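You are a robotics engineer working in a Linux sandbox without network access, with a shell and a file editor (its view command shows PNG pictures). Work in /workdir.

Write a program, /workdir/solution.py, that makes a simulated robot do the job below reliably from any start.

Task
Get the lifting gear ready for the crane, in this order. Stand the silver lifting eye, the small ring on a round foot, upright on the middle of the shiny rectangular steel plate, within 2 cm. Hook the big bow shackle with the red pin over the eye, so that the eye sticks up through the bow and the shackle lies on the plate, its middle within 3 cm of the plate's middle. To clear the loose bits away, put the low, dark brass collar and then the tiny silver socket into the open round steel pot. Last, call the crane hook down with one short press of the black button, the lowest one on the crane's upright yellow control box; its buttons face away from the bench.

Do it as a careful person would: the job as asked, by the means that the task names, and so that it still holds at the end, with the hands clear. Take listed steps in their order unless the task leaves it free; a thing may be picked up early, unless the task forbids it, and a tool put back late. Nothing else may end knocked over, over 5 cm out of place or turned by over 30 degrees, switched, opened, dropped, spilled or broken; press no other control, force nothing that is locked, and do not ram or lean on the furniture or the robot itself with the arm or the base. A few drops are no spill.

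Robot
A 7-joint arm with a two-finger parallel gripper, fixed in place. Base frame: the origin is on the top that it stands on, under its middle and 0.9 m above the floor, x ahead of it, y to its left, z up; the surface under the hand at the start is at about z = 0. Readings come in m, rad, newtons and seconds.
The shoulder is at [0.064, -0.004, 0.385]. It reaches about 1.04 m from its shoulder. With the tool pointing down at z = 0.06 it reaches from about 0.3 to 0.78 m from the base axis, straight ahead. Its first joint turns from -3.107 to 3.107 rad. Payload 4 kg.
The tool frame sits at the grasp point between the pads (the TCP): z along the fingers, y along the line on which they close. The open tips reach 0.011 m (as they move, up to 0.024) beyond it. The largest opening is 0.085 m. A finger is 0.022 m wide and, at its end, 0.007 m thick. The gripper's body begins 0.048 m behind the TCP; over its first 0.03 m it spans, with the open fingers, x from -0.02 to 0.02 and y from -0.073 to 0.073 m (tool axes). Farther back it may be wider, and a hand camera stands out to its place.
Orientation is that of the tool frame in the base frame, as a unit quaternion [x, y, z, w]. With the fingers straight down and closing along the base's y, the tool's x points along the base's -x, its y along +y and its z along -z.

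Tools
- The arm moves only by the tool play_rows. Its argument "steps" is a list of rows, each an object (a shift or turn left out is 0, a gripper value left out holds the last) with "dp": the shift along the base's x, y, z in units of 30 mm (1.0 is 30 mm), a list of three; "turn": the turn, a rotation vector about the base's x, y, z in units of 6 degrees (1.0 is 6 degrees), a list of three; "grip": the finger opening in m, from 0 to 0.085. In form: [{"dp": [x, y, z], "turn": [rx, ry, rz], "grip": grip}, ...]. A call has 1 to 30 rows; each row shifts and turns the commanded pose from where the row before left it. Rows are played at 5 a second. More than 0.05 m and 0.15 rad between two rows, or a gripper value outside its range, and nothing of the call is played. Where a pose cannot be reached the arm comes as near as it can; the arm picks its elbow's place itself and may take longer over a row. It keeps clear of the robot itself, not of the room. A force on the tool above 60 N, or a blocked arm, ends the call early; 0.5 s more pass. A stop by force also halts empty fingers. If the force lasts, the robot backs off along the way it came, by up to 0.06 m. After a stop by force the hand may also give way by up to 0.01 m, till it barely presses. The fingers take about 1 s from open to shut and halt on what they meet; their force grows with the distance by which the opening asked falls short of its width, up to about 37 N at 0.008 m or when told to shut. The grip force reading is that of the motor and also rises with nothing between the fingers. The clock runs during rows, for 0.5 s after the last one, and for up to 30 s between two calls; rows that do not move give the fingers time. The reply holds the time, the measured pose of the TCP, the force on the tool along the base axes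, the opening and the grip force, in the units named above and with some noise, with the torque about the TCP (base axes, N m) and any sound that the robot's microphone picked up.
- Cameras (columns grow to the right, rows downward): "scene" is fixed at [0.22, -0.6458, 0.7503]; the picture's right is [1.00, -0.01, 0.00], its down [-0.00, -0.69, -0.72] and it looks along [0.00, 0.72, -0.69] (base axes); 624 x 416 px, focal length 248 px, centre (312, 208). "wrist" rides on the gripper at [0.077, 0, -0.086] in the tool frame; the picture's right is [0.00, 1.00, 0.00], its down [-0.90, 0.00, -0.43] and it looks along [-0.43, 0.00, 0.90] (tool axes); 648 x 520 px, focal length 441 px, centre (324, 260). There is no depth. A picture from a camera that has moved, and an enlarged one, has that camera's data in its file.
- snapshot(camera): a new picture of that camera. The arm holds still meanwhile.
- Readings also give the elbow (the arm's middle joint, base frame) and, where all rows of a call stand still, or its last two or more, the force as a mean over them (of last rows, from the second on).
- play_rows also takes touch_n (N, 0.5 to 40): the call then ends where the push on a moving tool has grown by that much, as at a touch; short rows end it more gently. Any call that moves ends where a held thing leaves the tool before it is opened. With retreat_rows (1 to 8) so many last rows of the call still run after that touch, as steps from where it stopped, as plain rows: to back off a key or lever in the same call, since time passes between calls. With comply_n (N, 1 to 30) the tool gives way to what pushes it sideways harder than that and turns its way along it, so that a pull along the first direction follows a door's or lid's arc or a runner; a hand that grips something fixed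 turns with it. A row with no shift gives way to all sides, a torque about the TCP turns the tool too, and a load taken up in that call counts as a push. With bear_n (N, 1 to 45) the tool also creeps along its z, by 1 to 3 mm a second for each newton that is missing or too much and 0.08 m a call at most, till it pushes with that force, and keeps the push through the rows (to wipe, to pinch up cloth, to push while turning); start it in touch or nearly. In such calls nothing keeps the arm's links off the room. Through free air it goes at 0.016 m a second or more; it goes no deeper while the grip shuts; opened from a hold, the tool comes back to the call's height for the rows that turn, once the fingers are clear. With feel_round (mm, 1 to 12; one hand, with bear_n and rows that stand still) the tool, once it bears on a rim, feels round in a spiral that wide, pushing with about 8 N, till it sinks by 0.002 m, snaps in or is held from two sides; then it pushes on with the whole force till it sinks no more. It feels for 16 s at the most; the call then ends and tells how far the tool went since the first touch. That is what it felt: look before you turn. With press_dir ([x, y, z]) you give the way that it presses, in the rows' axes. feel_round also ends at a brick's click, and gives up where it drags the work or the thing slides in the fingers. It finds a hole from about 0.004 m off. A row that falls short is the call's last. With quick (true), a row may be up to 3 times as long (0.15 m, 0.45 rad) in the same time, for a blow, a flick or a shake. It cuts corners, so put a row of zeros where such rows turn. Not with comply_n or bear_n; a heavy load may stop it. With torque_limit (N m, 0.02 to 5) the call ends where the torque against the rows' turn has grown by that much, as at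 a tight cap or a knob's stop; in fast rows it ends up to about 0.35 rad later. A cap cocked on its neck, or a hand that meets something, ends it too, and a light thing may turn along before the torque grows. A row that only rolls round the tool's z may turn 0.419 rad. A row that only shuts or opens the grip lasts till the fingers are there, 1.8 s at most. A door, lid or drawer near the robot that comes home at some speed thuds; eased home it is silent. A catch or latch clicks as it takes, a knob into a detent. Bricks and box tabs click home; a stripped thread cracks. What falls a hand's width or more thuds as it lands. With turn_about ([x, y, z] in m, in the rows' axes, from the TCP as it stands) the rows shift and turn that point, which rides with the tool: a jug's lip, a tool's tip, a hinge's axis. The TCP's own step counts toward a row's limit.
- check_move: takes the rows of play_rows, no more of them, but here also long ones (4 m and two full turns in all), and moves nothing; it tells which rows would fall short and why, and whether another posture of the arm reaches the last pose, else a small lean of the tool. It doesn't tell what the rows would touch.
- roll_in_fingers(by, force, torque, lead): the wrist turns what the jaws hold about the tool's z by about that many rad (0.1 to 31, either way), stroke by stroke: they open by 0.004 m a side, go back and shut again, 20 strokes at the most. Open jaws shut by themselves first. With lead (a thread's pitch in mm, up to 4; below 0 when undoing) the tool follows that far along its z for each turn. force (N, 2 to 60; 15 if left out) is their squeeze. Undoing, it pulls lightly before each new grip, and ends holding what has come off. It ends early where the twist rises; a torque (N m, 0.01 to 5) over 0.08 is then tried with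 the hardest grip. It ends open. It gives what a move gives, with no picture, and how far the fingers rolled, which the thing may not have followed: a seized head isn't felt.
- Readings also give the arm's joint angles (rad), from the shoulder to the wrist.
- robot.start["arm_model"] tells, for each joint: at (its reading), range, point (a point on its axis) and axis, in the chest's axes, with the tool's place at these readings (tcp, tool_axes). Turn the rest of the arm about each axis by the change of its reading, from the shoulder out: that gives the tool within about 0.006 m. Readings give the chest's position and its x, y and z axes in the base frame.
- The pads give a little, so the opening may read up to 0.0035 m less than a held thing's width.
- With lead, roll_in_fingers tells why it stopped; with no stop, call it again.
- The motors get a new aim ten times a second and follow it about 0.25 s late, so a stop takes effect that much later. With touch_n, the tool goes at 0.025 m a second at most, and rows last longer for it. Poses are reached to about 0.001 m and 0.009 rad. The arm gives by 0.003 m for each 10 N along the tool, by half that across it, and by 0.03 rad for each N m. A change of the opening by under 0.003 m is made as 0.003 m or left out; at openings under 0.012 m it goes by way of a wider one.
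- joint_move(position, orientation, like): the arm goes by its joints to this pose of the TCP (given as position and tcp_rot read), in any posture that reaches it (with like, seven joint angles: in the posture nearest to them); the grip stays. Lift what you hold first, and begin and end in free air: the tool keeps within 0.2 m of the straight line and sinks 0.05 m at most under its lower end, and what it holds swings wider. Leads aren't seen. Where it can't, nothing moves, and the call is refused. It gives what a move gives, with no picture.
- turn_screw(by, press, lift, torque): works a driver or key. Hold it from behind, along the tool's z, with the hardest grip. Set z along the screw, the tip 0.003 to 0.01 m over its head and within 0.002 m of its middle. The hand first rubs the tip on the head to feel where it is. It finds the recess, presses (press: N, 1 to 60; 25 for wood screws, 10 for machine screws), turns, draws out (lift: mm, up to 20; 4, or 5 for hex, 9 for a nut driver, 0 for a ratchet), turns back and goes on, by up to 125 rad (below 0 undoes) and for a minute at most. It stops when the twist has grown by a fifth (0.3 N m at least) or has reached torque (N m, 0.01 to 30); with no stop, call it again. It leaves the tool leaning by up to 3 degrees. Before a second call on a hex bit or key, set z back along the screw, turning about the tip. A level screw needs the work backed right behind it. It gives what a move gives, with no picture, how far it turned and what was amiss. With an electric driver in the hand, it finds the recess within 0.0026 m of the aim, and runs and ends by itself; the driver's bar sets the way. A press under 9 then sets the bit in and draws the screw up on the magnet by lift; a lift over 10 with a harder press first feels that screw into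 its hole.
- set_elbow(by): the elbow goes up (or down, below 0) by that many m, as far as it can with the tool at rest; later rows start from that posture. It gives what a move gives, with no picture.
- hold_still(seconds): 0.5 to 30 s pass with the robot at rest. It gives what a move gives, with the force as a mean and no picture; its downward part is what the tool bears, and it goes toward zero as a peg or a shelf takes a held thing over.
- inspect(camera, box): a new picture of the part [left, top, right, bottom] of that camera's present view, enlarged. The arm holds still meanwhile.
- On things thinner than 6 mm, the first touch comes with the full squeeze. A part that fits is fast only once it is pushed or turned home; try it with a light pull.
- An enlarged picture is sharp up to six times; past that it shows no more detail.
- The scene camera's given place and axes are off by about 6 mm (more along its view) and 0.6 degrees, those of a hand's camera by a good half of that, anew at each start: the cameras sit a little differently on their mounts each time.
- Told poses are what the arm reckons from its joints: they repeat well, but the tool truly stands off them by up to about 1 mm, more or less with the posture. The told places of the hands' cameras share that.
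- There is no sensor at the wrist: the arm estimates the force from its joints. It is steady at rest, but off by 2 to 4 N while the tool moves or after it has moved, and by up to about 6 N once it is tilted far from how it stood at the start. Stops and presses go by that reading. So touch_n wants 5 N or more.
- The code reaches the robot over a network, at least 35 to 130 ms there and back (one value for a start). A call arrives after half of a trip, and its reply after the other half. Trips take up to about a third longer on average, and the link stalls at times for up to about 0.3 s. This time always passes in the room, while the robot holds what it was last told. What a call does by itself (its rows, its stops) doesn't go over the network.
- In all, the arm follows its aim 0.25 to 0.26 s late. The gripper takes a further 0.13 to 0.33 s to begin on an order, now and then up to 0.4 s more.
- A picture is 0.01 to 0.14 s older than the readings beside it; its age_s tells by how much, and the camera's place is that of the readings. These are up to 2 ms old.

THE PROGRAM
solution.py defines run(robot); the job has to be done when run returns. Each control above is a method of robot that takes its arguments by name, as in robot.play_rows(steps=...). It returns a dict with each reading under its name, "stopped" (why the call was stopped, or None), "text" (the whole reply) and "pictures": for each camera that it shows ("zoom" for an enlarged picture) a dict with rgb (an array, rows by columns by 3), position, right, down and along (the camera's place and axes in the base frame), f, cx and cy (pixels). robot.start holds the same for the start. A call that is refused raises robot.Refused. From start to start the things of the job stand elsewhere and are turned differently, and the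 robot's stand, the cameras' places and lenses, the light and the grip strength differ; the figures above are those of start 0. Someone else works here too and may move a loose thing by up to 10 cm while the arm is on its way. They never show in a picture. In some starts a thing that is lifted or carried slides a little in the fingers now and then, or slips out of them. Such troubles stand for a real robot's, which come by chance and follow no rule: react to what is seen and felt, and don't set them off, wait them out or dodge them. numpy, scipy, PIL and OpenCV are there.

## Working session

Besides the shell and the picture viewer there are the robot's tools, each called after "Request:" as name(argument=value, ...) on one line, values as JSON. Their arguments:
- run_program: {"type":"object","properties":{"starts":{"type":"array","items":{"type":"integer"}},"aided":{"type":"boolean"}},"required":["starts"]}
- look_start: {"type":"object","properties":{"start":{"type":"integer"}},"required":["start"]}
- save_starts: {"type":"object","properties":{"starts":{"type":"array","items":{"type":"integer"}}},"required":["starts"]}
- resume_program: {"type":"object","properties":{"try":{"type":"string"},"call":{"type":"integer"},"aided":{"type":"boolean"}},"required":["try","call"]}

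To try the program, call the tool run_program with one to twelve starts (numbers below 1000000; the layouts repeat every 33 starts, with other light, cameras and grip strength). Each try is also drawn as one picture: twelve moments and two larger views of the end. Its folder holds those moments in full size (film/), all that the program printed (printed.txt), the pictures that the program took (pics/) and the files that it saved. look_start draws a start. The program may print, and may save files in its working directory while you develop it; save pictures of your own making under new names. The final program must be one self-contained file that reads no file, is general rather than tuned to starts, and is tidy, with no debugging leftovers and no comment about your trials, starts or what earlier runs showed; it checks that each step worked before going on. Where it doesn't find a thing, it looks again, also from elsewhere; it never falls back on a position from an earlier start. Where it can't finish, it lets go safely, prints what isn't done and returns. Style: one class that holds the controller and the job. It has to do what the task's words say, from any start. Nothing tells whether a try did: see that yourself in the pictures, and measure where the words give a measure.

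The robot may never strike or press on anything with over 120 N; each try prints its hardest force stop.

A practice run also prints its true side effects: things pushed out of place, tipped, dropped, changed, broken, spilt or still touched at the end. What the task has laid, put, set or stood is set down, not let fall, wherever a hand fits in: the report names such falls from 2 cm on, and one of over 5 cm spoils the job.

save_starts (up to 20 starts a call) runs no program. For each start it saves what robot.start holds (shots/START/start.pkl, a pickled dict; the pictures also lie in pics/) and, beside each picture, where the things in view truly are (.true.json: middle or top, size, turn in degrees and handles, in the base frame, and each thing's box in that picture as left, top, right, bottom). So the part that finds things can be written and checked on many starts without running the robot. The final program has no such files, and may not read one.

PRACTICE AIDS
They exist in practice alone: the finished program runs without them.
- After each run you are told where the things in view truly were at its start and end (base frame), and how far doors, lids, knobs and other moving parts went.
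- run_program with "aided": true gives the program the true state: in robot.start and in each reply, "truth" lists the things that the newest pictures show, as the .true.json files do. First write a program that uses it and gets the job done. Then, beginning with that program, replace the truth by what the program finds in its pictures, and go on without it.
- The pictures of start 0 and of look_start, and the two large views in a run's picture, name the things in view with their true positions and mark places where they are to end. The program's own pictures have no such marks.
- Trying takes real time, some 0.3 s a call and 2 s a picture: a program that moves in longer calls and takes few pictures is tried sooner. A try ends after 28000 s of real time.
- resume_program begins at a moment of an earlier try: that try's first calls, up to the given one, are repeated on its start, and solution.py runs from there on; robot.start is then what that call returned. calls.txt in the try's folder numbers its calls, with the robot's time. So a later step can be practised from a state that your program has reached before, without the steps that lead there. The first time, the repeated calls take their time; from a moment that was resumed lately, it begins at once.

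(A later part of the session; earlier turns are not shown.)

```bash
cd /workdir; cat dev/p2_vision.py
```

```text
# ---------------------------------------------------------------- pictures

EDGE_CONTRAST = 0.025
PASS_MARK = 0.5
HUE_TINT_LIGHT = np.float32([[1, -1 / 2, 1 / 3], [0, 1, 1 / 3], [-1, -1 / 2, 1 / 3]])
CELL = 0.005
CLUTTER_PROBES, CLUTTER_TOPS = (0.003, 0.022, 0.045), np.array([0.02, 0.045, 0.07, 0.27])
GROUND = np.dstack([*np.meshgrid(*[np.arange(-220, 221) * CELL] * 2), np.zeros((441, 441))])


def picture_from(told, correction=np.eye(4)):
    """A picture with its camera; the correction moves that from its told pose to its true one."""
    camera = correction @ pose(told['position'], np.column_stack([told['right'], told['down'], told['along']]))
    logs = np.log(told['rgb'].astype(np.float32) + 12)
    return SimpleNamespace(
        logs=logs, colours=cv2.GaussianBlur(logs, None, 0.7) @ HUE_TINT_LIGHT, place=place_of(camera),
        axes=camera[:3, :3], focus=told['f'], centre=np.array([told['cx'], told['cy']]) - 0.5,
        size=np.array(logs.shape[1::-1]), clear=np.ones(logs.shape[:2], np.uint8), fields={})


def wood_colour(picture):
    """The colour of the bench: the commonest warm one around the robot."""
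    colours = sample(picture.colours, pixels_of(picture, GROUND[::3, ::3]))[length(GROUND[::3, ::3]) < 0.8]
    colours = colours[(abs(colours[:, 0] - 0.5) < 0.45) & (abs(colours[:, 1] - 0.045) < 0.06)]
    return np.median(colours[colours[:, 0] > np.percentile(colours[:, 0], 90) - 0.15], 0)


def stuffs(picture, wood):
    """Masks of what the picture shows, told apart by how their colours differ from the wood's."""
    hue, tint, light = np.moveaxis(picture.colours - wood, -1, 0)
    plain = (abs(tint) < 0.13) & (light > -0.9)
    masks = {'wood': plain & (abs(hue) < 0.27), 'steel': plain & (abs(hue + 0.52) < 0.25), 'dark': light < -0.9,
             'red': tint < -0.22, 'yellow': (hue > 0.5) & (tint > 0.33)}
    return {stuff: np.float32(mask & (picture.clear > 0)) for stuff, mask in masks.items()}


def pixels_of(picture, points):
    seen = (points - picture.place) @ picture.axes
    return picture.centre + picture.focus * seen[..., :2] / np.maximum(seen[..., 2:], 0.01)


def zoom_at(picture, point):
    """Pixels per metre at a point."""
    return picture.focus / max((point - picture.place) @ picture.axes[:, 2], 0.01)


def sample(image, pixels):
    """An image's values at any array of pixels; 0 outside it."""
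    flat = pixels.reshape(-1, 2).astype(np.float32)
    rows = np.vstack([flat, np.zeros((-len(flat) % 512, 2), np.float32)]).reshape(-1, 512, 2)
    values = cv2.remap(image, rows, None, cv2.INTER_LINEAR).reshape(-1, *image.shape[2:])
    return values[:len(flat)].reshape(pixels.shape[:-1] + image.shape[2:])


def cover(picture, frame, balls):
    """Marks what lies behind the hull of some balls, given in a frame, as hidden."""
    circle = level(np.arange(8) * np.pi / 4) @ picture.axes.T
    rims = pixels_of(picture, carried(frame, balls[:, :3])[:, None] + balls[:, 3, None, None] * circle)
    cv2.fillConvexPoly(picture.clear, cv2.convexHull(rims.reshape(-1, 2).astype(np.int32)), 0)


def silhouette(picture, body, frame, border=0.0):
    mask = np.zeros_like(picture.clear)
    for triangle in np.int32(pixels_of(picture, carried(frame, body.mesh)) * 8):
        cv2.fillConvexPoly(mask, triangle, 1, shift=3)
    return cv2.distanceTransform(1 - mask, cv2.DIST_L2, 3) <= border * zoom_at(picture, place_of(frame))


def looks_right(picture, wood, body, frame):
    """Whether the picture has the body's colours where the body would be."""
    inside, masks = silhouette(picture, body, frame) & (picture.clear > 0), stuffs(picture, wood)
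    return inside.any() and all(low <= masks[stuff][inside].mean() <= high for stuff, (low, high) in body.looks.items())


def shrunk(mask, border):
    return cv2.distanceTransform(np.uint8(mask), cv2.DIST_L2, 3) > border


def edge_field(picture, blur):
    """The edges at a blur (in pixels): cosine and sine of twice their angle, and what is in view."""
    octave = max(0, round(2 * np.log2(blur)))
    if octave not in picture.fields:
        size = np.maximum(picture.size / 2 ** (max(octave - 1, 0) / 2), 8).astype(int)
        sigma = 2 ** (min(octave, 1) / 2)
        smooth = cv2.GaussianBlur(cv2.resize(picture.logs, size, interpolation=cv2.INTER_AREA), None, sigma)
        right, down = (cv2.Scharr(smooth, cv2.CV_32F, *way) * (sigma / 32) for way in ((1, 0), (0, 1)))
        xx, xy, yy = (right * right).sum(-1), (right * down).sum(-1), (down * down).sum(-1)
        clear = cv2.erode(cv2.resize(picture.clear, size, interpolation=cv2.INTER_NEAREST), np.ones((5, 5)))
        field = np.dstack([xx - yy, 2 * xy]) / (xx + yy + EDGE_CONTRAST ** 2)[..., None]
        field = np.dstack([cv2.GaussianBlur(field, None, 0.6 * sigma), np.ones_like(xx)]) * clear[..., None]
        picture.fields[octave] = field, size / picture.size
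    return picture.fields[octave]


def outline(picture, body, frame, screens=()):
    """Points on the edges that a body shows to the camera, with the edges' normals and weights."""
    camera = carried(np.linalg.inv(frame), picture.place)
    facing = np.einsum('efi,ei->ef', body.faces, body.points - camera) > 0
    rim = facing[:, 0] != facing[:, 1]
    chosen = np.flatnonzero(rim | body.sharp)
    corners = np.concatenate([body.mesh] + [carried(np.linalg.inv(frame), mesh) for mesh in screens]) - camera
    planes = np.cross(corners, np.roll(corners, 1, 1))
    planes = np.float32(planes / ((planes[:, 0] * corners[:, 1]).sum(-1)[:, None, None] + 1e-20))
    rays = body.points[chosen] - camera
    shares = planes.reshape(-1, 3) @ np.float32(rays * (1 - 0.002 / length(rays)[:, None])).T
    first, second, third = shares[::3], shares[1::3], shares[2::3]
    chosen = chosen[~((first > 0) & (second > 0) & (third > 0) & (first + second + third > 1)).any(0)]
    points = body.points[chosen]
    steps = np.diff(pixels_of(picture, carried(frame, np.stack([points, points + body.spans[chosen]]))), axis=0)[0]
    weights = length(steps) * np.where(rim[chosen], 1, 0.6)
    return points, bearing(steps) + np.pi / 2, weights / (weights.sum() + 1e-9)


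def response(picture, pixels, normals, blur):
    """How clearly the picture shows an edge with that normal at each pixel, and whether that is in view."""
    field, scale = edge_field(picture, blur)
    found = sample(field, (pixels + 0.5) * scale - 0.5)
    return found[..., 0] * np.cos(2 * normals) + found[..., 1] * np.sin(2 * normals), found[..., 2]


def agreement(picture, edges, frames, blur):
    """How well the picture bears out these edges at each pose: about 1 if fully, 0 by chance."""
    points, normals, weights = edges
    shown, in_view = response(picture, pixels_of(picture, carried(frames, points)), normals, blur)
    return shown @ weights / np.maximum(in_view @ weights * 0.85 + 0.15, 0.6)


def fit(pictures, body, frame, play, coarse, fine, axes=np.eye(3), screens=()):
    """Moves a body, by about play along and about the axes, onto its edges; returns its pose and score.

    Many poses are tried on edges blurred by coarse; the best few are drawn onto ever finer ones.
    """
    play, middle = np.array(play, float), carried(frame, body.middle)
    zooms = [zoom_at(picture, middle) for picture in pictures]

    def moved(changes):
        changes = changes * play
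        return pose(middle + changes[..., :3] @ axes.T, rotation(changes[..., 3:] @ axes.T)) @ pose(-middle) @ frame

    def views_at(change):
        return [(picture, outline(picture, body, moved(change), screens), zoom)
                for picture, zoom in zip(pictures, zooms)]

    def score(views, changes, blur):
        return np.mean([agreement(picture, edges, moved(changes), blur * zoom) for picture, edges, zoom in views], 0)

    def draw(views, change, blur):
        frames, rows, misses = moved(change + np.vstack([np.zeros(6), 0.01 * np.eye(6)])), [], []
        for picture, (points, normals, weights), zoom in views:
            pixels, across = pixels_of(picture, carried(frames, points)), level(normals)[:, :2]
            reach, offsets = max(blur * zoom, 1), np.linspace(-3, 3, 13)
            shown = response(picture, pixels[0] + reach * offsets[:, None, None] * across, normals, reach)[0]
            pull = np.maximum(shown.T, 0) ** 2 * np.exp(-offsets ** 2 / 8)
            trust = np.sqrt(400 * weights * pull.max(1))
            rows.append(trust[:, None] * ((pixels[1:] - pixels[0]) * across).sum(-1).T * 100 / reach)
            misses.append(trust * 1.5 * (pull @ offsets) / (pull.sum(1) + 1e-6))
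        rows, misses = np.vstack(rows + [np.eye(6)]), np.hstack(misses + [-change])
        return np.clip(change + np.linalg.solve(rows.T @ rows, rows.T @ misses), -1.5, 1.5)

    spread = play * np.repeat([1, body.size.max() / 3], 3) / coarse
    pool = RANDOM.uniform(-1, 1, (int(min(np.prod(np.maximum(1.5 * spread, 1)), 4000)) + 20, 6))
    pool[0] = 0
    scores, results = score(views_at(pool[0]), pool, coarse), []
    while len(results) < 4 and scores.max() > -1:
        change = pool[scores.argmax()] * (play > 0)
        scores[length((pool - change) * spread) < 3] = -1
        for blur in np.geomspace(coarse, fine, 3):
            views = views_at(change)
            for _ in range(3):
                change = draw(views, change, blur)
        results.append((moved(change), score(views, change, fine)))
    return max(results, key=lambda result: result[1])


def scan(picture, body, lying, places):
    """The likeliest few poses of a resting body among many places."""
    yaws = np.arange(0, lying.period + 1e-6, 2.5 * body.step / body.size.max())
    turns, scores = upright(np.zeros(3), yaws) @ lying.frame, np.zeros((len(places), len(yaws)))
    tiles = np.floor(places / (0.04 + 0.4 * body.step / body.size[2])) @ [1000, 1, 0]
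    for members in (np.flatnonzero(tiles == tile) for tile in np.unique(tiles)):
        middle = places[members].mean(0)
        blur = 0.5 * body.step * zoom_at(picture, middle)
        for column, turn in enumerate(turns):
            points, normals, weights = outline(picture, body, shifted(turn, middle))
            few = np.searchsorted(np.cumsum(weights), np.linspace(0, weights.sum(), 60, endpoint=False))
            edges = points[few], normals[few], np.full(60, 1 / 60)
            scores[members, column] = agreement(picture, edges, shifted(turn, places[members]), blur)
    frames = []
    while len(frames) < 4 and scores.max(initial=0) > 0.2:
        row, column = np.unravel_index(scores.argmax(), scores.shape)
        frames.append(shifted(turns[column], places[row]))
        scores[length(places - places[row]) < 3 * body.step] = 0
    return frames


def box_in(picture):
    """The control box's frame, from its yellow and from the bench's edge behind it, or None."""
    masks, places = stuffs(picture, wood_colour(picture)), GROUND[::2, ::2].reshape(-1, 1, 3)
    aside = level(bearing(places - picture.place) + np.pi / 2)

    def yellow(offsets):
        across, height = np.array(offsets).T[..., None]
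        return sample(masks['yellow'], pixels_of(picture, places + across * aside + height * UP)).mean(-1)

    heights = np.linspace(0.095, 0.375, 12)
    scores = (yellow([(across, height) for across in (-0.025, 0, 0.025) for height in heights])
              - yellow([(across, height) for across in (-0.06, 0.06) for height in heights[::2]])
              - yellow([(0, 0.03), (0, 0.05), (0, 0.42), (0, 0.44)]))
    if scores.max() < 0.3:
        return None
    middle = places[scores.argmax(), 0]
    beyond = 1 - np.maximum(masks['wood'], cv2.dilate(masks['yellow'], np.ones((25, 25))))
    strip = np.array([(along, across, 0) for along in np.linspace(-1.1, 1.1, 80) for across in (0.008, 0.02, 0.04)])

    def cost(parameters):
        edge = upright(middle + level(parameters[:, 0] + np.pi / 2) * parameters[:, 1:], parameters[:, 0])
        inside, outside = (pixels_of(picture, carried(edge, strip * [1, side, 1])) for side in (1, -1))
        return -(sample(masks['wood'], inside) * sample(beyond, outside)).mean(-1)

    yaw = search(cost, [bearing(middle) - 0.3, -0.08], [bearing(middle) + 1.5, 0.14], count=600)[0]
    return upright(middle, yaw) @ pose([0, -0.036, 0])
```

```bash
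cd /workdir; cat dev/p3_job.py
```

```text
class LiftingGearJob:
    """The controller and the job. A setback raises RuntimeError; the job then goes on from what it sees."""

    def __init__(self, robot):
        self.robot = robot
        self.reply = self.hand = None
        self.held = None
        self.things = {}
        self.lost = {}
        self.box = None
        self.box_doubt = 0.0
        self.hook_called = False
        self.camera_error = np.eye(4)
        self.wood = None
        self.unswept = np.ones((len(CLUTTER_PROBES),) + GROUND.shape[:2], bool)
        self.clutter = None
        told = {key: np.array(value) for key, value in robot.start['arm_model'].items()}
        self.arm = SimpleNamespace(angles=told['at'], limits=told['range'].T, points=told['point'], axes=told['axis'],
                                   hand=pose(told['tcp'], told['tool_axes'].T), chest=robot.start['chest position'])
        self.take_in(robot.start)

    # ------------------------------------------------------------ moving

    def take_in(self, reply):
        self.reply = reply
        self.hand = pose(reply['position'], Rotation.from_quat(reply['tcp_rot']).as_matrix())

    @property
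    def opening(self):
        return self.reply['opening']

    @property
    def load(self):
        """Balls around what is held, in the tool frame."""
        points = carried(self.held.frame, THINGS[self.held.name].hull) if self.held else np.zeros((0, 3))
        return np.column_stack([points, np.full(len(points), 0.002)])

    def set_fingers(self, opening):
        self.take_in(self.robot.play_rows(steps=[{'grip': float(min(opening, OPEN))}]))

    def check_hold(self):
        if self.held and (self.opening < self.held.width / 2 or 'left the tool' in (self.reply['stopped'] or '')):
            raise RuntimeError(f'the {self.held.name} slipped out of the fingers')

    def follow(self, hands, **options):
        """Plays one row to each pose; returns whether a touch ended that early."""
        hands = np.concatenate([[self.hand], hands])
        shifts = np.diff(place_of(hands), axis=0) / ROW_SHIFT
        axes = Rotation.from_matrix(hands[:, :3, :3])
        turns = (axes[1:] * axes[:-1].inv()).as_rotvec() / ROW_TURN
        rows = [{'dp': shift.tolist(), 'turn': turn.tolist()} for shift, turn in zip(shifts, turns)]
        for first in range(0, len(rows), ROWS_PER_CALL):
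            self.take_in(self.robot.play_rows(steps=rows[first:first + ROWS_PER_CALL], **options))
            self.check_hold()
            if self.reply['stopped'] and 'touch_n' not in options:
                raise RuntimeError(self.reply['stopped'])
            if self.reply['stopped']:
                return True
        return False

    def slide(self, *goals, step=0.02, **options):
        """Moves in straight lines from goal to goal; returns whether a touch ended that early."""
        hands, start = [], self.hand
        for goal in goals:
            shift = place_of(goal) - place_of(start)
            turn = Rotation.from_matrix(goal[:3, :3] @ start[:3, :3].T).as_rotvec()
            count = int(max(length(shift) / step, length(turn) / 0.08)) + 1
            share = np.linspace(0, 1, count + 1)[1:, None]
            hands.extend(pose(place_of(start) + share * shift, rotation(share * turn) @ start[:3, :3]))
            start = goal
        return self.follow(np.array(hands), **options)

    def rooms(self, points, radii, skip=()):
        """How far sets of balls keep from each known obstacle, and from the low clutter on the bench."""
        distances = [block(np.eye(4), *extents)(points) for extents in STAND]
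        if self.box is not None:
            distances += [block(self.box, *extents)(points) - self.box_doubt * (name == 'box')
                          for name, extents in CRANE.items()
                          if name not in skip and (name != 'lowered hook' or self.hook_called)]
        for name, frame in self.things.items():
            if name not in skip:
                body = THINGS[name]
                extents = body.middle[:, None] + body.size[:, None] * [-0.5, 0.5] - [[0], [0], [0.001]]
                distances.append(block(frame, *extents, body.rounding)(points))
        low = np.ones(points.shape[:-1])
        if self.clutter is not None:
            layers = joined(sample(self.clutter, (points[..., :2] - GROUND[0, 0, :2]) / CELL),
                            points[..., 2:] - CLUTTER_TOPS)
            distances, low = distances + [layers[..., -1]], layers[..., :-1].min(-1)
        return (np.array(distances) - radii).min(-1), (low - radii).min(-1)

    def strain(self, hands, angles, places, opening, skip=(), margin=0.02):
        """For each pose: how far it is out of reach or in collision, and how crowded it is."""
        balls = np.vstack([hand_balls(opening), self.load])
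        shoulder, elbow, wrist = (places[..., joint, None, :] for joint in (1, 3, 5))
        shares = np.array([[0], [0.25], [0.5], [0.75]])
        points = np.concatenate([carried(hands, balls[:, :3]), elbow + shares * (wrist - elbow),
                                 elbow + 0.7 * shares[1:] * (shoulder - elbow)], -2)
        radii = np.concatenate([balls[:, 3], np.full(7, ARM_RADIUS)])
        span = length(place_of(hands) - WRIST_TO_TCP * hands[..., :3, 2] - SHOULDER)
        allowed = np.clip(angles, self.arm.limits[0] + JOINT_MARGINS, self.arm.limits[1] - JOINT_MARGINS)
        rooms, low_room = self.rooms(points, radii, skip)
        excess = (abs(span - np.clip(span, *WRIST_SPAN)) + 0.1 * abs(angles - allowed).sum(-1)
                  + np.maximum(0.001 - (points[..., 2] - radii).min(-1), 0) + np.maximum(0.002 - rooms, 0).sum(0))
        crowding = (np.maximum(1 - rooms / margin, 0) ** 2).sum(0) + np.maximum(1 - low_room / margin, 0) ** 2
        return excess, crowding + 300 * np.maximum(0.002 - low_room, 0)

    def present(self):
        """The hand's pose in polar form, its twist counted as the wrist is wound, and the joint angles."""
        polar, angles = to_polar(self.hand), np.array(self.reply['joint angles'])
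        wound = angles[2] * np.cos(angles[3]) + angles[4] * np.cos(angles[5]) + angles[6]
        polar[3] = wound + wrapped(polar[3] - wound)
        return polar, angles

    def choose(self, hands_for, low, high, wish, opening, skip=(), margin=0.02):
        """The parameters of the best among a family of moves, or None; hands_for lists each move's poses."""
        start, start_angles = self.present()

        def rate(parameters):
            hands = hands_for(parameters)
            first = to_polar(hands[:, 0])
            way = np.concatenate([between(start, first, 10), hands], 1)
            angles, places = postures(self.arm, np.tile(start_angles, (len(hands), 1)), way)
            excess, crowding = self.strain(hands, angles[:, 10:], places[:, 10:], opening, skip, margin)
            effort = 0.25 * length((first - start) * POLAR_WEIGHTS)
            return 2000 * excess.max(-1) + crowding.max(-1) + effort + wish(parameters, hands), excess.max()

        for count in (250, 900):
            best = search(lambda parameters: rate(parameters)[0], low, high, count)
            if rate(best[None])[1] < 0.001:
                return SimpleNamespace(parameters=best, hands=hands_for(best[None])[0])
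        return None

    def route(self, goal):
        """Corners, in polar form, of a clear way to a pose; None if none is found."""
        (start, angles), end = self.present(), to_polar(goal)
        angles = angles[None]
        stuck = self.strain(self.hand[None], angles, arm_at(self.arm, angles)[0], self.opening)[0][0]

        def legs(starts, ends, angles, pardon):
            hands = between(starts, ends, 24)
            angles, places = postures(self.arm, angles, hands)
            excess, crowding = self.strain(hands, angles, places, self.opening, margin=0.04)
            burden = 1 + 6 * crowding.mean(-1)
            if self.held:
                height = carried(hands, self.load[:, :3])[..., 2].min(-1)
                burden += (6 * height + 300 * np.maximum(CARRY_HEIGHT - height, 0)).mean(-1)
            cost = (length((ends - starts) * POLAR_WEIGHTS) + 0.02) * burden
            clear = (excess.max(-1) < pardon + 0.0015) & (excess[:, -1] < 0.0015)
            return np.where(clear, cost, np.inf), angles[:, -1]

        ways, costs, straight = start[None, None], np.zeros(1), length((end - start) * POLAR_WEIGHTS)
        best, least = [start, end], legs(start[None], end[None], angles, stuck)[0][0]
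        for corners in range(12):
            if least < (2 * straight + 0.4 * corners if corners else 1.3 * straight + 0.05):
                break
            parents = RANDOM.integers(len(ways), size=160)
            last = ways[parents, -1]
            scatter = RANDOM.normal(size=last.shape) * RANDOM.uniform(0.2, 1, (len(last), 1)) ** 2
            fresh = last + RANDOM.uniform(0, 1, (len(last), 1)) * (end - last) + scatter * POLAR_SCATTER
            if corners or not np.isfinite(least):
                fresh[::2, 1:] = RANDOM.uniform(*TUCKED, (len(last) // 2, 5))
                fresh[::2, 0] += RANDOM.normal(size=len(last) // 2) * 0.3
            cost, reached = legs(last, fresh, angles[parents], stuck if ways.shape[1] == 1 else 0)
            keep = np.isfinite(cost)
            if keep.any():
                ways = np.concatenate([ways[parents], fresh[:, None]], 1)[keep]
                costs, angles = (costs[parents] + cost)[keep], reached[keep]
                totals = costs + legs(ways[:, -1], end[None], angles, 0)[0]
                if totals.min() < least:
                    best, least = [*ways[totals.argmin()], end], totals.min()
        return best if np.isfinite(least) else None

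    def travel(self, goal):
        """Goes to a pose through free air; tells whether the hand arrived."""
        corners = self.route(goal)
        if corners is None:
            return False
        hands = np.concatenate([[self.hand]] + [between(*leg, 200) for leg in zip(corners, corners[1:])])
        axes = Rotation.from_matrix(hands[:, :3, :3])
        shift, turn = (0.02, 0.09) if self.held else (0.035, 0.125)
        covered = np.cumsum(np.maximum(length(np.diff(place_of(hands), axis=0)) / shift,
                                       (axes[1:] * axes[:-1].inv()).magnitude() / turn))
        paces = np.concatenate([[0.4], np.ones(int(covered[-1]) + 1), [0.4]]).cumsum()
        self.follow(hands[1:][np.searchsorted(covered, paces / paces[-1] * covered[-1] - 1e-9)])
        return length(place_of(self.hand) - place_of(goal)) < 0.015 and angle_between(self.hand, goal) < 0.1

    def begin(self, move, purpose):
        """Goes to the first pose of a chosen move."""
        if move is None or not self.travel(move.hands[0]):
            raise RuntimeError(f'there is no clear way to {purpose}')

    # ------------------------------------------------------------ looking

    def take_picture(self, camera='wrist', part=None):
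        """A new picture, or an enlarged part of one, with the robot's own fingers marked as hiding it."""
        reply = self.robot.inspect(camera=camera, box=part) if part else self.robot.snapshot(camera=camera)
        correction = self.hand @ self.camera_error @ np.linalg.inv(self.hand) if camera == 'wrist' else np.eye(4)
        picture = picture_from(reply['pictures']['zoom' if part else camera], correction)
        picture.camera = camera
        if self.wood is not None:
            for finger in np.swapaxes(hand_balls(self.opening)[:32].reshape(2, 2, 8, 4), 0, 1):
                for link in (finger[:, :3], finger[:, 2:5], finger[:, 4:]):
                    cover(picture, self.hand, link.reshape(-1, 4) + [0, 0, 0, 0.001])
        return picture

    def enlarged(self, picture, body, frame):
        pixels = pixels_of(picture, carried(frame, body.hull))
        share = max(1.3 * (np.ptp(pixels, axis=0) / picture.size).max() + 0.06, 1 / 6)
        if share > 0.6:
            return picture
        half = share * picture.size / 2
        middle = np.clip((pixels.min(0) + pixels.max(0)) / 2, half, picture.size - half)
        return self.take_picture(picture.camera, [int(edge) for edge in (*(middle - half), *(middle + half))])

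    def view(self, spot, distance, sight=-UP):
        """Brings the hand's camera to look at a spot, as nearly along sight as is safe; tells if it did."""
        ray = CAMERA_AXES @ unit(np.array([0, -0.1, 1]))

        def hands_for(parameters):
            axes = hand_axes(*parameters.T[:3])
            return pose(spot - (axes @ (CAMERA_PLACE + parameters[:, 3:] * ray)[..., None])[..., 0], axes)[:, None]

        def wish(parameters, hands):
            return (4 * (1 - hands[:, 0, :3, :3] @ ray @ sight) + abs(parameters[:, 3] / distance - 1)
                    + 0.2 * (parameters[:, 1:3] ** 2).sum(-1))

        move = self.choose(hands_for, [-4, -1.1, -1.1, 0.8 * distance], [4, 1.1, 1.1, 1.5 * distance],
                           wish, self.opening, margin=0.05)
        return move is not None and self.travel(move.hands[0])

    def on_bench(self, places):
        return carried(np.linalg.inv(self.box), places)[..., 1] > BENCH_EDGE

    def floor_at(self, places, name):
        """The height of what the named thing would lie on at each place."""
        heights = np.zeros(places.shape[:-1])
        if name != 'plate' and 'plate' in self.things:
            local = abs(carried(np.linalg.inv(self.things['plate']), places))
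            heights = heights + PLATE_TOP * (local < THINGS['plate'].size / 2)[..., :2].all(-1)
        if name != 'pot' and 'pot' in self.things:
            heights = heights + POT_FLOOR * (length((places - place_of(self.things['pot']))[..., :2]) < 0.04)
        return heights

    def sweep(self, picture, wood, slack):
        """Notes as free the space through which the picture shows bare bench; wide clutter counts as tall."""
        bare = stuffs(picture, wood)['wood']
        for name, frame in self.things.items():
            if picture.camera == 'wrist' and sample(picture.clear, pixels_of(picture, carried(frame, THINGS[name].hull))).any():
                bare[silhouette(picture, THINGS[name], frame, 0.007) & (picture.clear > 0)] = 1
        if self.held:
            bare[silhouette(picture, THINGS[self.held.name], self.hand @ self.held.frame, 0.005)] = 0
        for layer, height in zip(self.unswept, CLUTTER_PROBES):
            layer &= ~shrunk(sample(bare, pixels_of(picture, GROUND + height * UP)) > 0.5, slack / CELL)
        open_bench = self.on_bench(GROUND - 0.02 * self.box[:3, 1]) & (block(np.eye(4), *STAND[0])(GROUND) > 0.07)
        layers = list(np.logical_and.accumulate(self.unswept) & open_bench)
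        layers = [np.uint8(layer) for layer in layers + [shrunk(layers[-1], 0.045 / CELL)]]
        self.clutter = np.dstack([np.clip(cv2.distanceTransform(1 - layer, cv2.DIST_L2, 3) - cv2.distanceTransform(
            layer, cv2.DIST_L2, 3), -4, 100) * CELL for layer in layers])

    def screens(self, name):
        """The meshes of things that may hide part of the named one."""
        frames = {**self.things, **({self.held.name: self.hand @ self.held.frame} if self.held else {})}
        return [carried(frame, THINGS[other].mesh) for other, frame in frames.items() if other not in (name, 'plate')]

    def confirm(self, picture, name, guess, leaning=False):
        """Fits a thing closely near a guessed pose, and notes it if it is there."""
        body = THINGS[name]
        if sample(picture.clear, pixels_of(picture, carried(guess, body.hull))).mean() < 0.15:
            return False
        close, turn = self.enlarged(picture, body, guess), 0.15 * (rest_of(body, guess).period > 0)
        settings = dict(coarse=0.3 * body.step, fine=0.1 * body.step, screens=self.screens(name))
        frame, score = fit([close], body, guess, (0.008, 0.008, 0, 0, 0, turn), **settings)
        if leaning and score < 0.65:
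            tilted, better = fit([close], body, frame, (0.008, 0.008, 0.008, 0.25, 0.25, turn), **settings)
            frame, score = (tilted, better - 0.08) if better - 0.08 > score else (frame, score)
        twins = [other for other in ('eye', 'collar', 'socket')
                 if other != name != 'shackle' and other in self.things and gap(self.things[other], frame) < 0.012]
        self.last_fit = frame, score
        if score < PASS_MARK or (twins and name not in ('plate', 'pot')) or not looks_right(close, self.wood, body, frame):
            return False
        self.things[name] = frame
        return True

    def discover(self, picture, name):
        """Looks for a thing all over a picture; one that has been lost may lie on its side."""
        body, masks = THINGS[name], stuffs(picture, self.wood)
        axis = np.arange(-0.95, 0.95, body.step)
        places = np.stack(np.meshgrid(axis, axis, [0.0]), -1).reshape(-1, 3)
        places = places[self.on_bench(places) & (length(places) < 0.95)]
        places[:, 2] = self.floor_at(places, name)
        window = int(0.7 * body.size.max() * picture.focus / picture.place[2]) + 1
        unlike_wood = cv2.blur(masks['dark'] + masks['steel'], (window, window))
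        places = places[sample(unlike_wood, pixels_of(picture, places + 0.7 * body.size[2] * UP)) > 0.04]
        guesses = []
        for lying in body.rests if name in self.lost else body.rests[:1]:
            play = (body.step, body.step, 0, 0, 0, 2 * body.step / body.size.max() * (lying.period > 0))
            guesses += [fit([picture], body, guess, play, 0.4 * body.step, 0.001, screens=self.screens(name))
                        for guess in scan(picture, body, lying, places)]
        guesses = [frame for frame, score in sorted(guesses, key=lambda guess: -guess[1])
                   if score > 0.35 and looks_right(picture, self.wood, body, frame)]
        return any(self.confirm(picture, name, guess, name in self.lost) for guess in guesses[:3])

    def see(self, *names):
        """Looks for things from where the hand is; returns those that it found."""
        picture = self.take_picture()
        found = [name for name in names
                 if (name in self.things and self.confirm(picture, name, self.things[name], name in self.lost))
                 or self.discover(picture, name)]
        self.sweep(picture, self.wood, 0.0)
        self.last_picture = picture
        return found

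    def seek(self, names, around):
        """Looks over the bench, outward from a place and then again from nearer, till the things are found."""
        cells = GROUND[::5, ::5].reshape(-1, 3)
        cells = cells[self.on_bench(cells) & (abs(length(cells) - 0.55) < 0.35)]
        for distance, views in ((0.45, 10), (0.33, 16)):
            unseen = cells[np.argsort(length(cells - around))]
            for _ in range(views):
                missing = [name for name in names if name not in self.things]
                if not missing or not len(unseen):
                    break
                nearest = length(unseen - unseen[0])
                shown = nearest < 0.1 * distance
                if self.view(unseen[nearest < 0.45 * distance].mean(0), distance):
                    self.see(*missing)
                    inner = np.uint8(shrunk(np.pad(self.last_picture.clear[1:-1, 1:-1], 1), 45))
                    shown |= sample(inner, pixels_of(self.last_picture, unseen + 0.03 * UP)) > 0
                unseen = unseen[~shown]
            self.lost.update({name: around for name in names if name not in self.things})
        for name in names:
            if name not in self.things:
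                raise RuntimeError(f'the {name} is not to be seen')

    def forget(self, name):
        self.lost[name] = place_of(self.things.pop(name))

    def look_at(self, name, *others):
        """Finds a thing's pose from close above, seeking it where it has gone; others near it are checked too."""
        for _ in range(4):
            if name not in self.things:
                self.seek([name], self.lost.get(name, place_of(self.hand)))
            before, others = self.things[name], [other for other in others if other in self.things]
            self.view(carried(before, THINGS[name].middle), 0.2 + 0.7 * max(THINGS[name].size.max(), 0.1))
            found = self.see(name, *others)
            if name not in found:
                self.forget(name)
            elif gap(before, self.things[name]) < 0.03:
                return found
        raise RuntimeError(f'the {name} could not be made out')

    def sight_box(self, picture, doubt):
        """Corrects the control box's frame from a picture; tells whether the box was made out."""
        sure = picture.camera == 'wrist'
        frame, score = fit([self.enlarged(picture, BOX, self.box)], BOX, self.box,
                           (doubt, doubt, 0.003 * sure, 0, 0, 0.04 * sure), 0.002 + doubt / 12, 0.0015)
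        self.last_fit = frame, score
        if score > 0.4:
            self.box = frame
        return score > 0.4

    def get_bearings(self):
        """Draws the hand in, calibrates its camera on the pads, and finds the crane's box and the bench."""
        self.set_fingers(OPEN)
        picture = self.take_picture()
        pads, score = fit([picture], PADS, self.hand, (0.014, 0.014, 0.014, 0.004, 0.004, 0.01), 0.001, 0.0003,
                          picture.axes)
        if score > 0.5:
            self.camera_error = np.linalg.inv(pads) @ self.hand
        drawn_in = to_polar(self.hand)
        drawn_in[1:3] = 0.3, 0.29
        for swing in (0, 0.6, -0.6, 1.2, -1.2):
            self.slide(*between(to_polar(self.hand), drawn_in + [swing, 0, 0, 0, 0, 0], 8), step=0.035)
            picture = self.take_picture('scene')
            self.box = box_in(picture)
            if self.box is not None and self.sight_box(picture, 0.05):
                break
        else:
            raise RuntimeError('the control box is not to be seen')
        self.sweep(picture, wood_colour(picture), 0.025)
        self.box_doubt = 0.05
        ahead = SHOULDER * [1, 1, 0] + 0.4 * self.box[:3, 0]
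        self.view(ahead, 0.45)
        self.wood = wood_colour(self.take_picture())
        for turn in (0, 0.4, -0.4):
            middle = carried(self.box, BOX.middle + 0.05 * UP)
            if (self.view(middle, 0.4, unit(level(bearing(middle) + turn) - 0.6 * UP))
                    and self.sight_box(self.take_picture(), 0.06)):
                self.box_doubt = 0.0
                break
        self.seek(list(THINGS), ahead)
```

```bash
cd /workdir; cat dev/p4_steps.py
```

```text
    # ------------------------------------------------------------ taking and setting down

    def plan_grasp(self, name, grips):
        """The pose to look from, the poses on the way in and the grasp itself, by one of the grips."""
        frame, first = self.things[name], grips[0]
        base = frame @ np.linalg.inv(rest_of(THINGS[name], frame).frame)
        aim = -frame[:3, 2] if name in ('eye', 'shackle') else -UP
        tips, floor = hand_balls(first.width)[:32:8], self.floor_at(place_of(base), name)
        spots, sides = np.array([each.spot for each in grips]), np.array([each.side for each in grips])

        def hands_for(parameters):
            which = parameters[:, 3].astype(int)
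            axes = hand_axes(sides[which] + parameters[:, 0], parameters[:, 1], parameters[:, 2])
            grasp = base @ pose(spots[which] - axes[..., 2] * (tip_depth(first.width) - first.depth), axes)
            lowest = (carried(grasp, tips[:, :3])[..., 2] - tips[:, 3]).min(-1, keepdims=True)
            grasp = shifted(grasp, np.maximum(floor + 0.002 - lowest, 0) * UP)
            return np.stack([shifted(grasp, (0.7 * UP - 0.3 * grasp[:, :3, 2]) * rise)
                             for rise in (0.095, 0.05, 0.02, 0)], 1)

        def wish(parameters, hands):
            slant = np.arccos(np.clip(hands[:, -1, :3, 2] @ aim, -1, 1))
            return 2 * (slant / first.lean) ** 2 + 100 * parameters[:, 2] ** 2 + 100 * (
                first.twist < 1) * parameters[:, 0] ** 2

        play = np.array([first.twist, first.lean, 0.05])
        skip = [name] + [other for other in ('eye', 'shackle')
                         if other in self.things and gap(self.things[other], frame) < 0.03]
        return self.choose(hands_for, [*-play, 0], [*play, len(grips) - 1e-6], wish, first.opening, skip)

    def grasp(self, name, grips=None):
        """Closes the fingers on a thing, after a last look at it; returns the poses of the way back."""
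        self.set_fingers(OPEN)
        for _ in range(5):
            planned_for = self.things[name]
            ways = grips or rest_of(THINGS[name], planned_for).grips
            move = self.plan_grasp(name, ways)
            self.begin(move, f'take the {name}')
            if not self.see(name):
                self.look_at(name)
            elif gap(planned_for, self.things[name]) < 0.008 and angle_between(planned_for, self.things[name]) < 0.15:
                break
        else:
            raise RuntimeError(f'the {name} does not keep still')
        frame, chosen = self.things[name], ways[int(move.parameters[3])]
        over, near, nearer, closed = frame @ np.linalg.inv(planned_for) @ move.hands
        waist = -0.008 * frame[:3, 0] * (chosen.width > 0.07)
        self.set_fingers(chosen.opening)
        self.slide(shifted(near, waist))
        self.slide(shifted(closed, waist), closed, touch_n=10)
        if length(place_of(self.hand) - place_of(closed)) < 0.004:
            self.set_fingers(0)
        if abs(self.opening - chosen.width) > 0.005:
            self.set_fingers(chosen.opening)
            self.slide(shifted(near, waist), over)
            raise RuntimeError(f'the fingers missed the {name}')
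        self.held = SimpleNamespace(name=name, frame=np.linalg.inv(self.hand) @ frame, width=self.opening, origin=frame)
        self.forget(name)
        return near, over

    def pick(self, name):
        self.slide(*self.grasp(name), step=0.012)
        self.inspect_load()

    def inspect_load(self):
        """Finds how the load sits in the fingers now."""
        self.check_hold()
        body, frame = THINGS[self.held.name], self.hand @ self.held.frame
        close = self.enlarged(self.take_picture(), body, frame)
        frame, score = fit([close], body, frame, (0.008, 0.002, 0.012, 0.03, 0.35, 0.03), 0.35 * body.step,
                           0.1 * body.step, self.hand[:3, :3])
        self.last_fit = frame, score
        if score > PASS_MARK:
            self.held.frame = np.linalg.inv(self.hand) @ frame

    def settled(self):
        """The load's pose in the hand once it rests: the heavy shackle then swings level between the pads."""
        if self.held.name != 'shackle':
            return self.held.frame
        return about(SHACKLE_PIVOT, [0, np.arcsin(self.held.frame[2, 0]), 0]) @ self.held.frame

    def bring(self, target, plan):
        """Carries the load over its target, till a look from there bears the plan out; returns its poses."""
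        for _ in range(5):
            planned_for, held = self.things[target], self.settled()
            move = plan()
            self.begin(move, f'bring the {self.held.name} to the {target}')
            self.inspect_load()
            if not self.see(target):
                self.look_at(target)
                self.begin(move, f'bring the {self.held.name} to the {target}')
            if gap(planned_for, self.things[target]) < 0.008 and angle_between(held, self.settled()) < 0.1:
                return self.corrected(move.hands, target, planned_for, held)
        raise RuntimeError(f'the {target} does not keep still')

    def corrected(self, hands, target, planned_for, held):
        """Planned poses, shifted by what the target and the load in the fingers have moved since."""
        slid = hands[-1, :3, :3] @ (place_of(self.settled()) - place_of(held))
        return shifted(hands, (place_of(self.things[target]) - place_of(planned_for)) * [1, 1, 0] - slid)

    def plan_setting(self, goals, play, rise, wish, skip=(), spot=np.zeros(3)):
        """Poses over one of the goals for the load, which may be turned about a spot; the last is 1 cm over it."""
        in_hand = np.linalg.inv(self.settled())

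        def hands_for(parameters):
            turn = about(spot, parameters[:, 2:3] * UP) @ about(spot, parameters[:, :3] * [1, 1, 0])
            there = goals[parameters[:, 3].astype(int)] @ turn @ in_hand
            return np.stack([shifted(there, height * UP) for height in (rise, rise / 2, 0.01)], 1)

        return self.choose(hands_for, [*-np.array(play), 0], [*play, len(goals) - 1e-6],
                           lambda parameters, hands: wish(parameters), min(self.opening + 0.025, OPEN), skip)

    def lower(self, last):
        """Lowers the load from the last planned pose till it rests; returns how much too high it did."""
        force = 15 if self.held.name == 'shackle' else 7
        if not self.slide(last, step=0.008, touch_n=force):
            self.slide(shifted(last, -0.018 * UP), step=0.002, touch_n=force)
        return self.hand[2, 3] - last[2, 3] + 0.01

    def let_go(self, spare, *way_out):
        """Opens the fingers by spare and leaves; the load is noted as lying where it was let go."""
        name, frame = self.held.name, self.hand @ self.settled()
        self.held = None
        self.things[name] = laid(THINGS[name], frame, self.floor_at(place_of(frame), name))
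        self.set_fingers(self.opening + spare)
        self.slide(*way_out)

    def put_aside(self):
        """Sets the load down on a free part of the bench."""
        name = self.held.name
        places = GROUND[::6, ::6].reshape(-1, 3)
        places = places[self.on_bench(places - 0.08 * self.box[:3, 1])]
        distances = length(places - place_of(self.hand))
        places, distances = places[np.argsort(distances)[:200]], np.sort(distances)[:200]
        goals = shifted(laid(THINGS[name], self.hand @ self.settled(), 0) * np.ones((len(places), 1, 1)), 0)
        goals[:, :2, 3] = places[:, :2]
        move = self.plan_setting(goals, (0.01, 0.01, 0.01), 0.08,
                                 lambda parameters: 3 * distances[parameters[:, 3].astype(int)])
        self.begin(move, f'set the {name} down')
        self.lower(move.hands[-1])
        self.let_go(0.025, move.hands[0])

    def recover(self):
        """Empties the hand after a setback, and raises it."""
        self.take_in(self.robot.hold_still(seconds=1))
        if self.held and self.opening > self.held.width / 2:
            self.slide(shifted(self.hand, max(0.13 - self.hand[2, 3], 0) * UP), step=0.012)
            self.put_aside()
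        elif self.held:
            self.lost[self.held.name], self.held = place_of(self.hand), None
            self.slide(shifted(self.hand, max(0.13 - self.hand[2, 3], 0) * UP))

    # ------------------------------------------------------------ the steps of the job

    def eye_stands(self):
        eye, plate = self.things.get('eye'), self.things.get('plate')
        return eye is not None and plate is not None and eye[2, 2] > 0.97 and gap(eye, plate) < 0.016

    def stand_eye(self):
        self.look_at('plate')
        if 'shackle' in self.things and gap(self.things['shackle'], self.things['plate']) < 0.09:
            self.pick('shackle')
            self.put_aside()
        self.look_at('eye')
        self.pick('eye')

        def wish(parameters):
            return 40 * (parameters[:, :2] ** 2).sum(-1) + 3 * parameters[:, 2] ** 2 + 5 * (abs(parameters[:, 2]) > 0.3)

        hands = self.bring('plate', lambda: self.plan_setting(
            self.things['plate'] @ upright([0, 0, PLATE_TOP], [0, np.pi]), (0.45, 0.45, 1.6), 0.07, wish))
        self.lower(hands[-1])
        self.let_go(0.03, hands[0])
        self.set_fingers(OPEN)
        self.look_at('eye', 'plate')

    def shackle_hooked(self):
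        if not self.eye_stands() or 'shackle' not in self.things:
            return False
        shackle = self.things['shackle']
        eye = carried(np.linalg.inv(shackle), place_of(self.things['eye']))
        return length(eye - EYE_IN_BOW) < 0.015 and shackle[2, 2] > 0.99 and gap(shackle, self.things['plate']) < 0.028

    def draw_out_shackle(self):
        """Slides the shackle along the bench to where there is room for the hand around it."""
        proper = THINGS['shackle'].rests[0].grips[0]
        way_back, balls = self.grasp('shackle', DRAG_GRIPS), hand_balls(OPEN)
        frame, start = self.held.origin, self.hand
        around = carried(frame @ pose(proper.spot, hand_axes(0, 0, 0)), balls[:, :3])

        def motions(parameters):
            return shifted(about(place_of(frame), parameters[:, 2:] * UP), parameters * [1, 1, 0])

        def hands_for(parameters):
            return np.stack([shifted(motions(share * parameters) @ start, 0.006 * UP)
                             for share in (0.25, 0.5, 0.75, 1)], 1)

        def wish(parameters, hands):
            rooms, low_room = self.rooms(carried(motions(parameters), around), balls[:, 3])
            return (300 * np.maximum(0.025 - rooms.min(0), 0) + 200 * np.maximum(0.01 - low_room, 0)
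                    + 10 * length(parameters[:, :2]) + parameters[:, 2] ** 2)

        move = self.choose(hands_for, [-0.16, -0.16, -0.8], [0.16, 0.16, 0.8], wish, self.opening)
        if move is not None:
            self.slide(*shifted(move.hands, -0.005 * UP), step=0.008, touch_n=25)
        self.let_go(0.02, *(self.hand @ np.linalg.inv(start) @ np.array(way_back)))
        self.set_fingers(OPEN)

    def hook_shackle(self):
        if abs(wrapped(yaw_of(self.things['eye']) - yaw_of(self.things['plate']), np.pi)) > 0.45:
            return self.stand_eye()
        self.look_at('shackle')
        if self.plan_grasp('shackle', THINGS['shackle'].rests[0].grips) is None:
            return self.draw_out_shackle()
        self.pick('shackle')

        def plan():
            eye = self.things['eye']
            if not self.eye_stands():
                raise RuntimeError('the eye no longer stands on the plate')
            goals = upright(place_of(eye), yaw_of(eye) + np.array([0, np.pi])) @ pose(-EYE_IN_BOW)
            return self.plan_setting(goals, (0.03, 0.1, 0.25), 0.1, lambda parameters: parameters[:, :3] ** 2 @ [200, 60, 10],
                                     ['plate', 'eye'], EYE_IN_BOW)

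        hands = self.bring('eye', plan)
        for _ in range(3):
            self.slide(shifted(hands[-1], 0.06 * UP), step=0.01)
            planned_for, held = self.things['eye'], self.settled()
            self.inspect_load()
            if self.confirm(self.take_picture(), 'eye', planned_for):
                hands = self.corrected(hands, 'eye', planned_for, held)
            self.slide(shifted(hands[-1], 0.06 * UP))
            if self.lower(hands[-1]) < 0.006:
                break
        else:
            raise RuntimeError('the shackle does not go down over the eye')
        self.let_go(OPEN, hands[0])
        self.check_plate()

    def check_plate(self):
        if 'eye' not in self.look_at('shackle', 'eye', 'plate'):
            self.look_at('eye', 'plate')

    def in_pot(self, name):
        return name in self.things and 'pot' in self.things and gap(self.things[name], self.things['pot']) < 0.04

    def plan_release(self):
        """Poses on the way into the pot, ending where the load is as low as the hand can bring it."""
        middle, opening, load = place_of(self.things['pot']), self.opening + 0.006, self.load
        balls = np.vstack([hand_balls(opening), load])
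        centre = carried(self.held.frame, THINGS[self.held.name].middle)
        inside = [name for name in ('collar', 'socket') if self.in_pot(name)]

        def hands_for(parameters):
            axes = hand_axes(*parameters.T[:3])
            there = pose(middle + parameters[:, 3:] - axes @ centre, axes)
            return np.stack([shifted(there, UP * up - axes[..., 2] * out)
                             for out, up in ((0.06, 0.06), (0.06, 0), (0.03, 0), (0.012, 0), (0, 0))], 1)

        def wish(parameters, hands):
            points = carried(hands, balls[:, :3]) - middle
            section, wall = np.stack([length(points[..., :2]) - 0.034, points[..., 2]], -1), np.array([0.013, 0.078])
            nearest = np.clip(section @ wall / (wall @ wall), 0, 1)[..., None] * wall
            room = (length(section - nearest) - 0.003 - balls[:, 3]).min((1, 2))
            fall = points[:, -1, -len(load):, 2].min(-1) - POT_FLOOR
            cost = 3000 * np.maximum(0.002 - room, 0) + 150 * abs(fall) + 0.5 * (parameters[:, 1:3] ** 2).sum(-1)
            for name in inside:
                cost += 80 * np.maximum(0.03 - length((middle - place_of(self.things[name]))[:2] + parameters[:, 3:5]), 0)
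            return cost

        return self.choose(hands_for, [-4, -0.7, -0.7, -0.02, -0.02, 0.015], [4, 0.7, 0.7, 0.02, 0.02, 0.06],
                           wish, opening, ['pot'] + inside)

    def put_in_pot(self, name):
        self.look_at('pot')
        self.look_at(name)
        self.pick(name)
        hands = self.bring('pot', self.plan_release)
        self.slide(hands[1], step=0.012)
        self.slide(hands[-1], step=0.005, touch_n=6)
        if place_of(self.hand @ self.held.frame)[2] > 0.06:
            raise RuntimeError(f'the {name} does not go into the pot')
        self.let_go(0.006, hands[1], hands[0])
        self.set_fingers(OPEN)
        self.look_at('pot', name)

    def plan_press(self):
        """Poses from which the corner of the shut fingers comes straight onto the black button."""
        inward, spot = self.box[:3, 1], carried(self.box, BUTTON)

        def hands_for(parameters):
            axes = hand_axes(*parameters.T)
            corner = np.clip(3 * inward @ axes, -1, 1) * [0.009, 0.005, 0] + [0, 0, 0.0225]
            touching = pose(spot - (axes @ corner[..., None])[..., 0], axes)
            return np.stack([shifted(touching, -inward * out - axes[..., 2] * back)
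                             for out, back in ((0.05, 0.06), (0.01, 0), (-0.003, 0))], 1)

        def wish(parameters, hands):
            return -3 * hands[:, 0, :3, 2] @ inward + 0.3 * hands[:, 0, :3, 0] @ inward

        side = bearing(-inward)
        return self.choose(hands_for, [side - 2, -1.3, -1.3], [side + 2, 1.3, 1.3], wish, 0, ['button', 'box'])

    def call_hook(self):
        self.look_at('plate')
        self.check_plate()
        if not self.shackle_hooked():
            return
        for outward in (0.5, 0.9, 0.2):
            sight = self.box[:3, :3] @ unit(np.array([1, outward, -0.4]))
            if self.view(carried(self.box, BUTTON + 0.03 * UP), 0.25, sight):
                picture = self.take_picture()
                if self.sight_box(picture, 0.01) and sample(stuffs(picture, self.wood)['dark'], pixels_of(
                        picture, carried(self.box, BUTTON + [0, 0.002, 0]))) > 0.5:
                    break
        else:
            raise RuntimeError('the black button is not to be seen')
        self.set_fingers(0)
        self.hook_called = True
        move, inward = self.plan_press(), self.box[:3, 1]
        self.hook_called = False
        self.begin(move, 'press the black button')
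        self.slide(move.hands[1], step=0.012)
        push = [shifted(self.hand, inward * depth) for depth in (0.005, 0.01, 0.015, 0.02, 0.005, -0.01)]
        touched = self.follow(np.array(push), touch_n=15, retreat_rows=2)
        self.hook_called = touched or 'click' in str(self.reply.get('heard'))
        self.slide(move.hands[0])

    def steps(self):
        """The steps in their order: what each is called, whether it is done, and how it is done."""
        return [('stand the eye on the plate', self.eye_stands(), self.stand_eye),
                ('hook the shackle over the eye', self.shackle_hooked(), self.hook_shackle),
                ('put the collar into the pot', self.in_pot('collar'), lambda: self.put_in_pot('collar')),
                ('put the socket into the pot', self.in_pot('socket'), lambda: self.put_in_pot('socket')),
                ('call the hook down', self.hook_called, self.call_hook)]

    def run(self):
        setback = None
        for _ in range(20):
            left = [do for _, done, do in self.steps() if not done]
            if not left:
                return
            try:
                if setback:
                    self.recover()
                    setback = None
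                elif self.wood is None:
                    self.get_bearings()
                else:
                    left[0]()
            except (RuntimeError, self.robot.Refused) as reason:
                setback = reason
        print('Not done:', '; '.join(title for title, done, _ in self.steps() if not done), f'({setback})')
```

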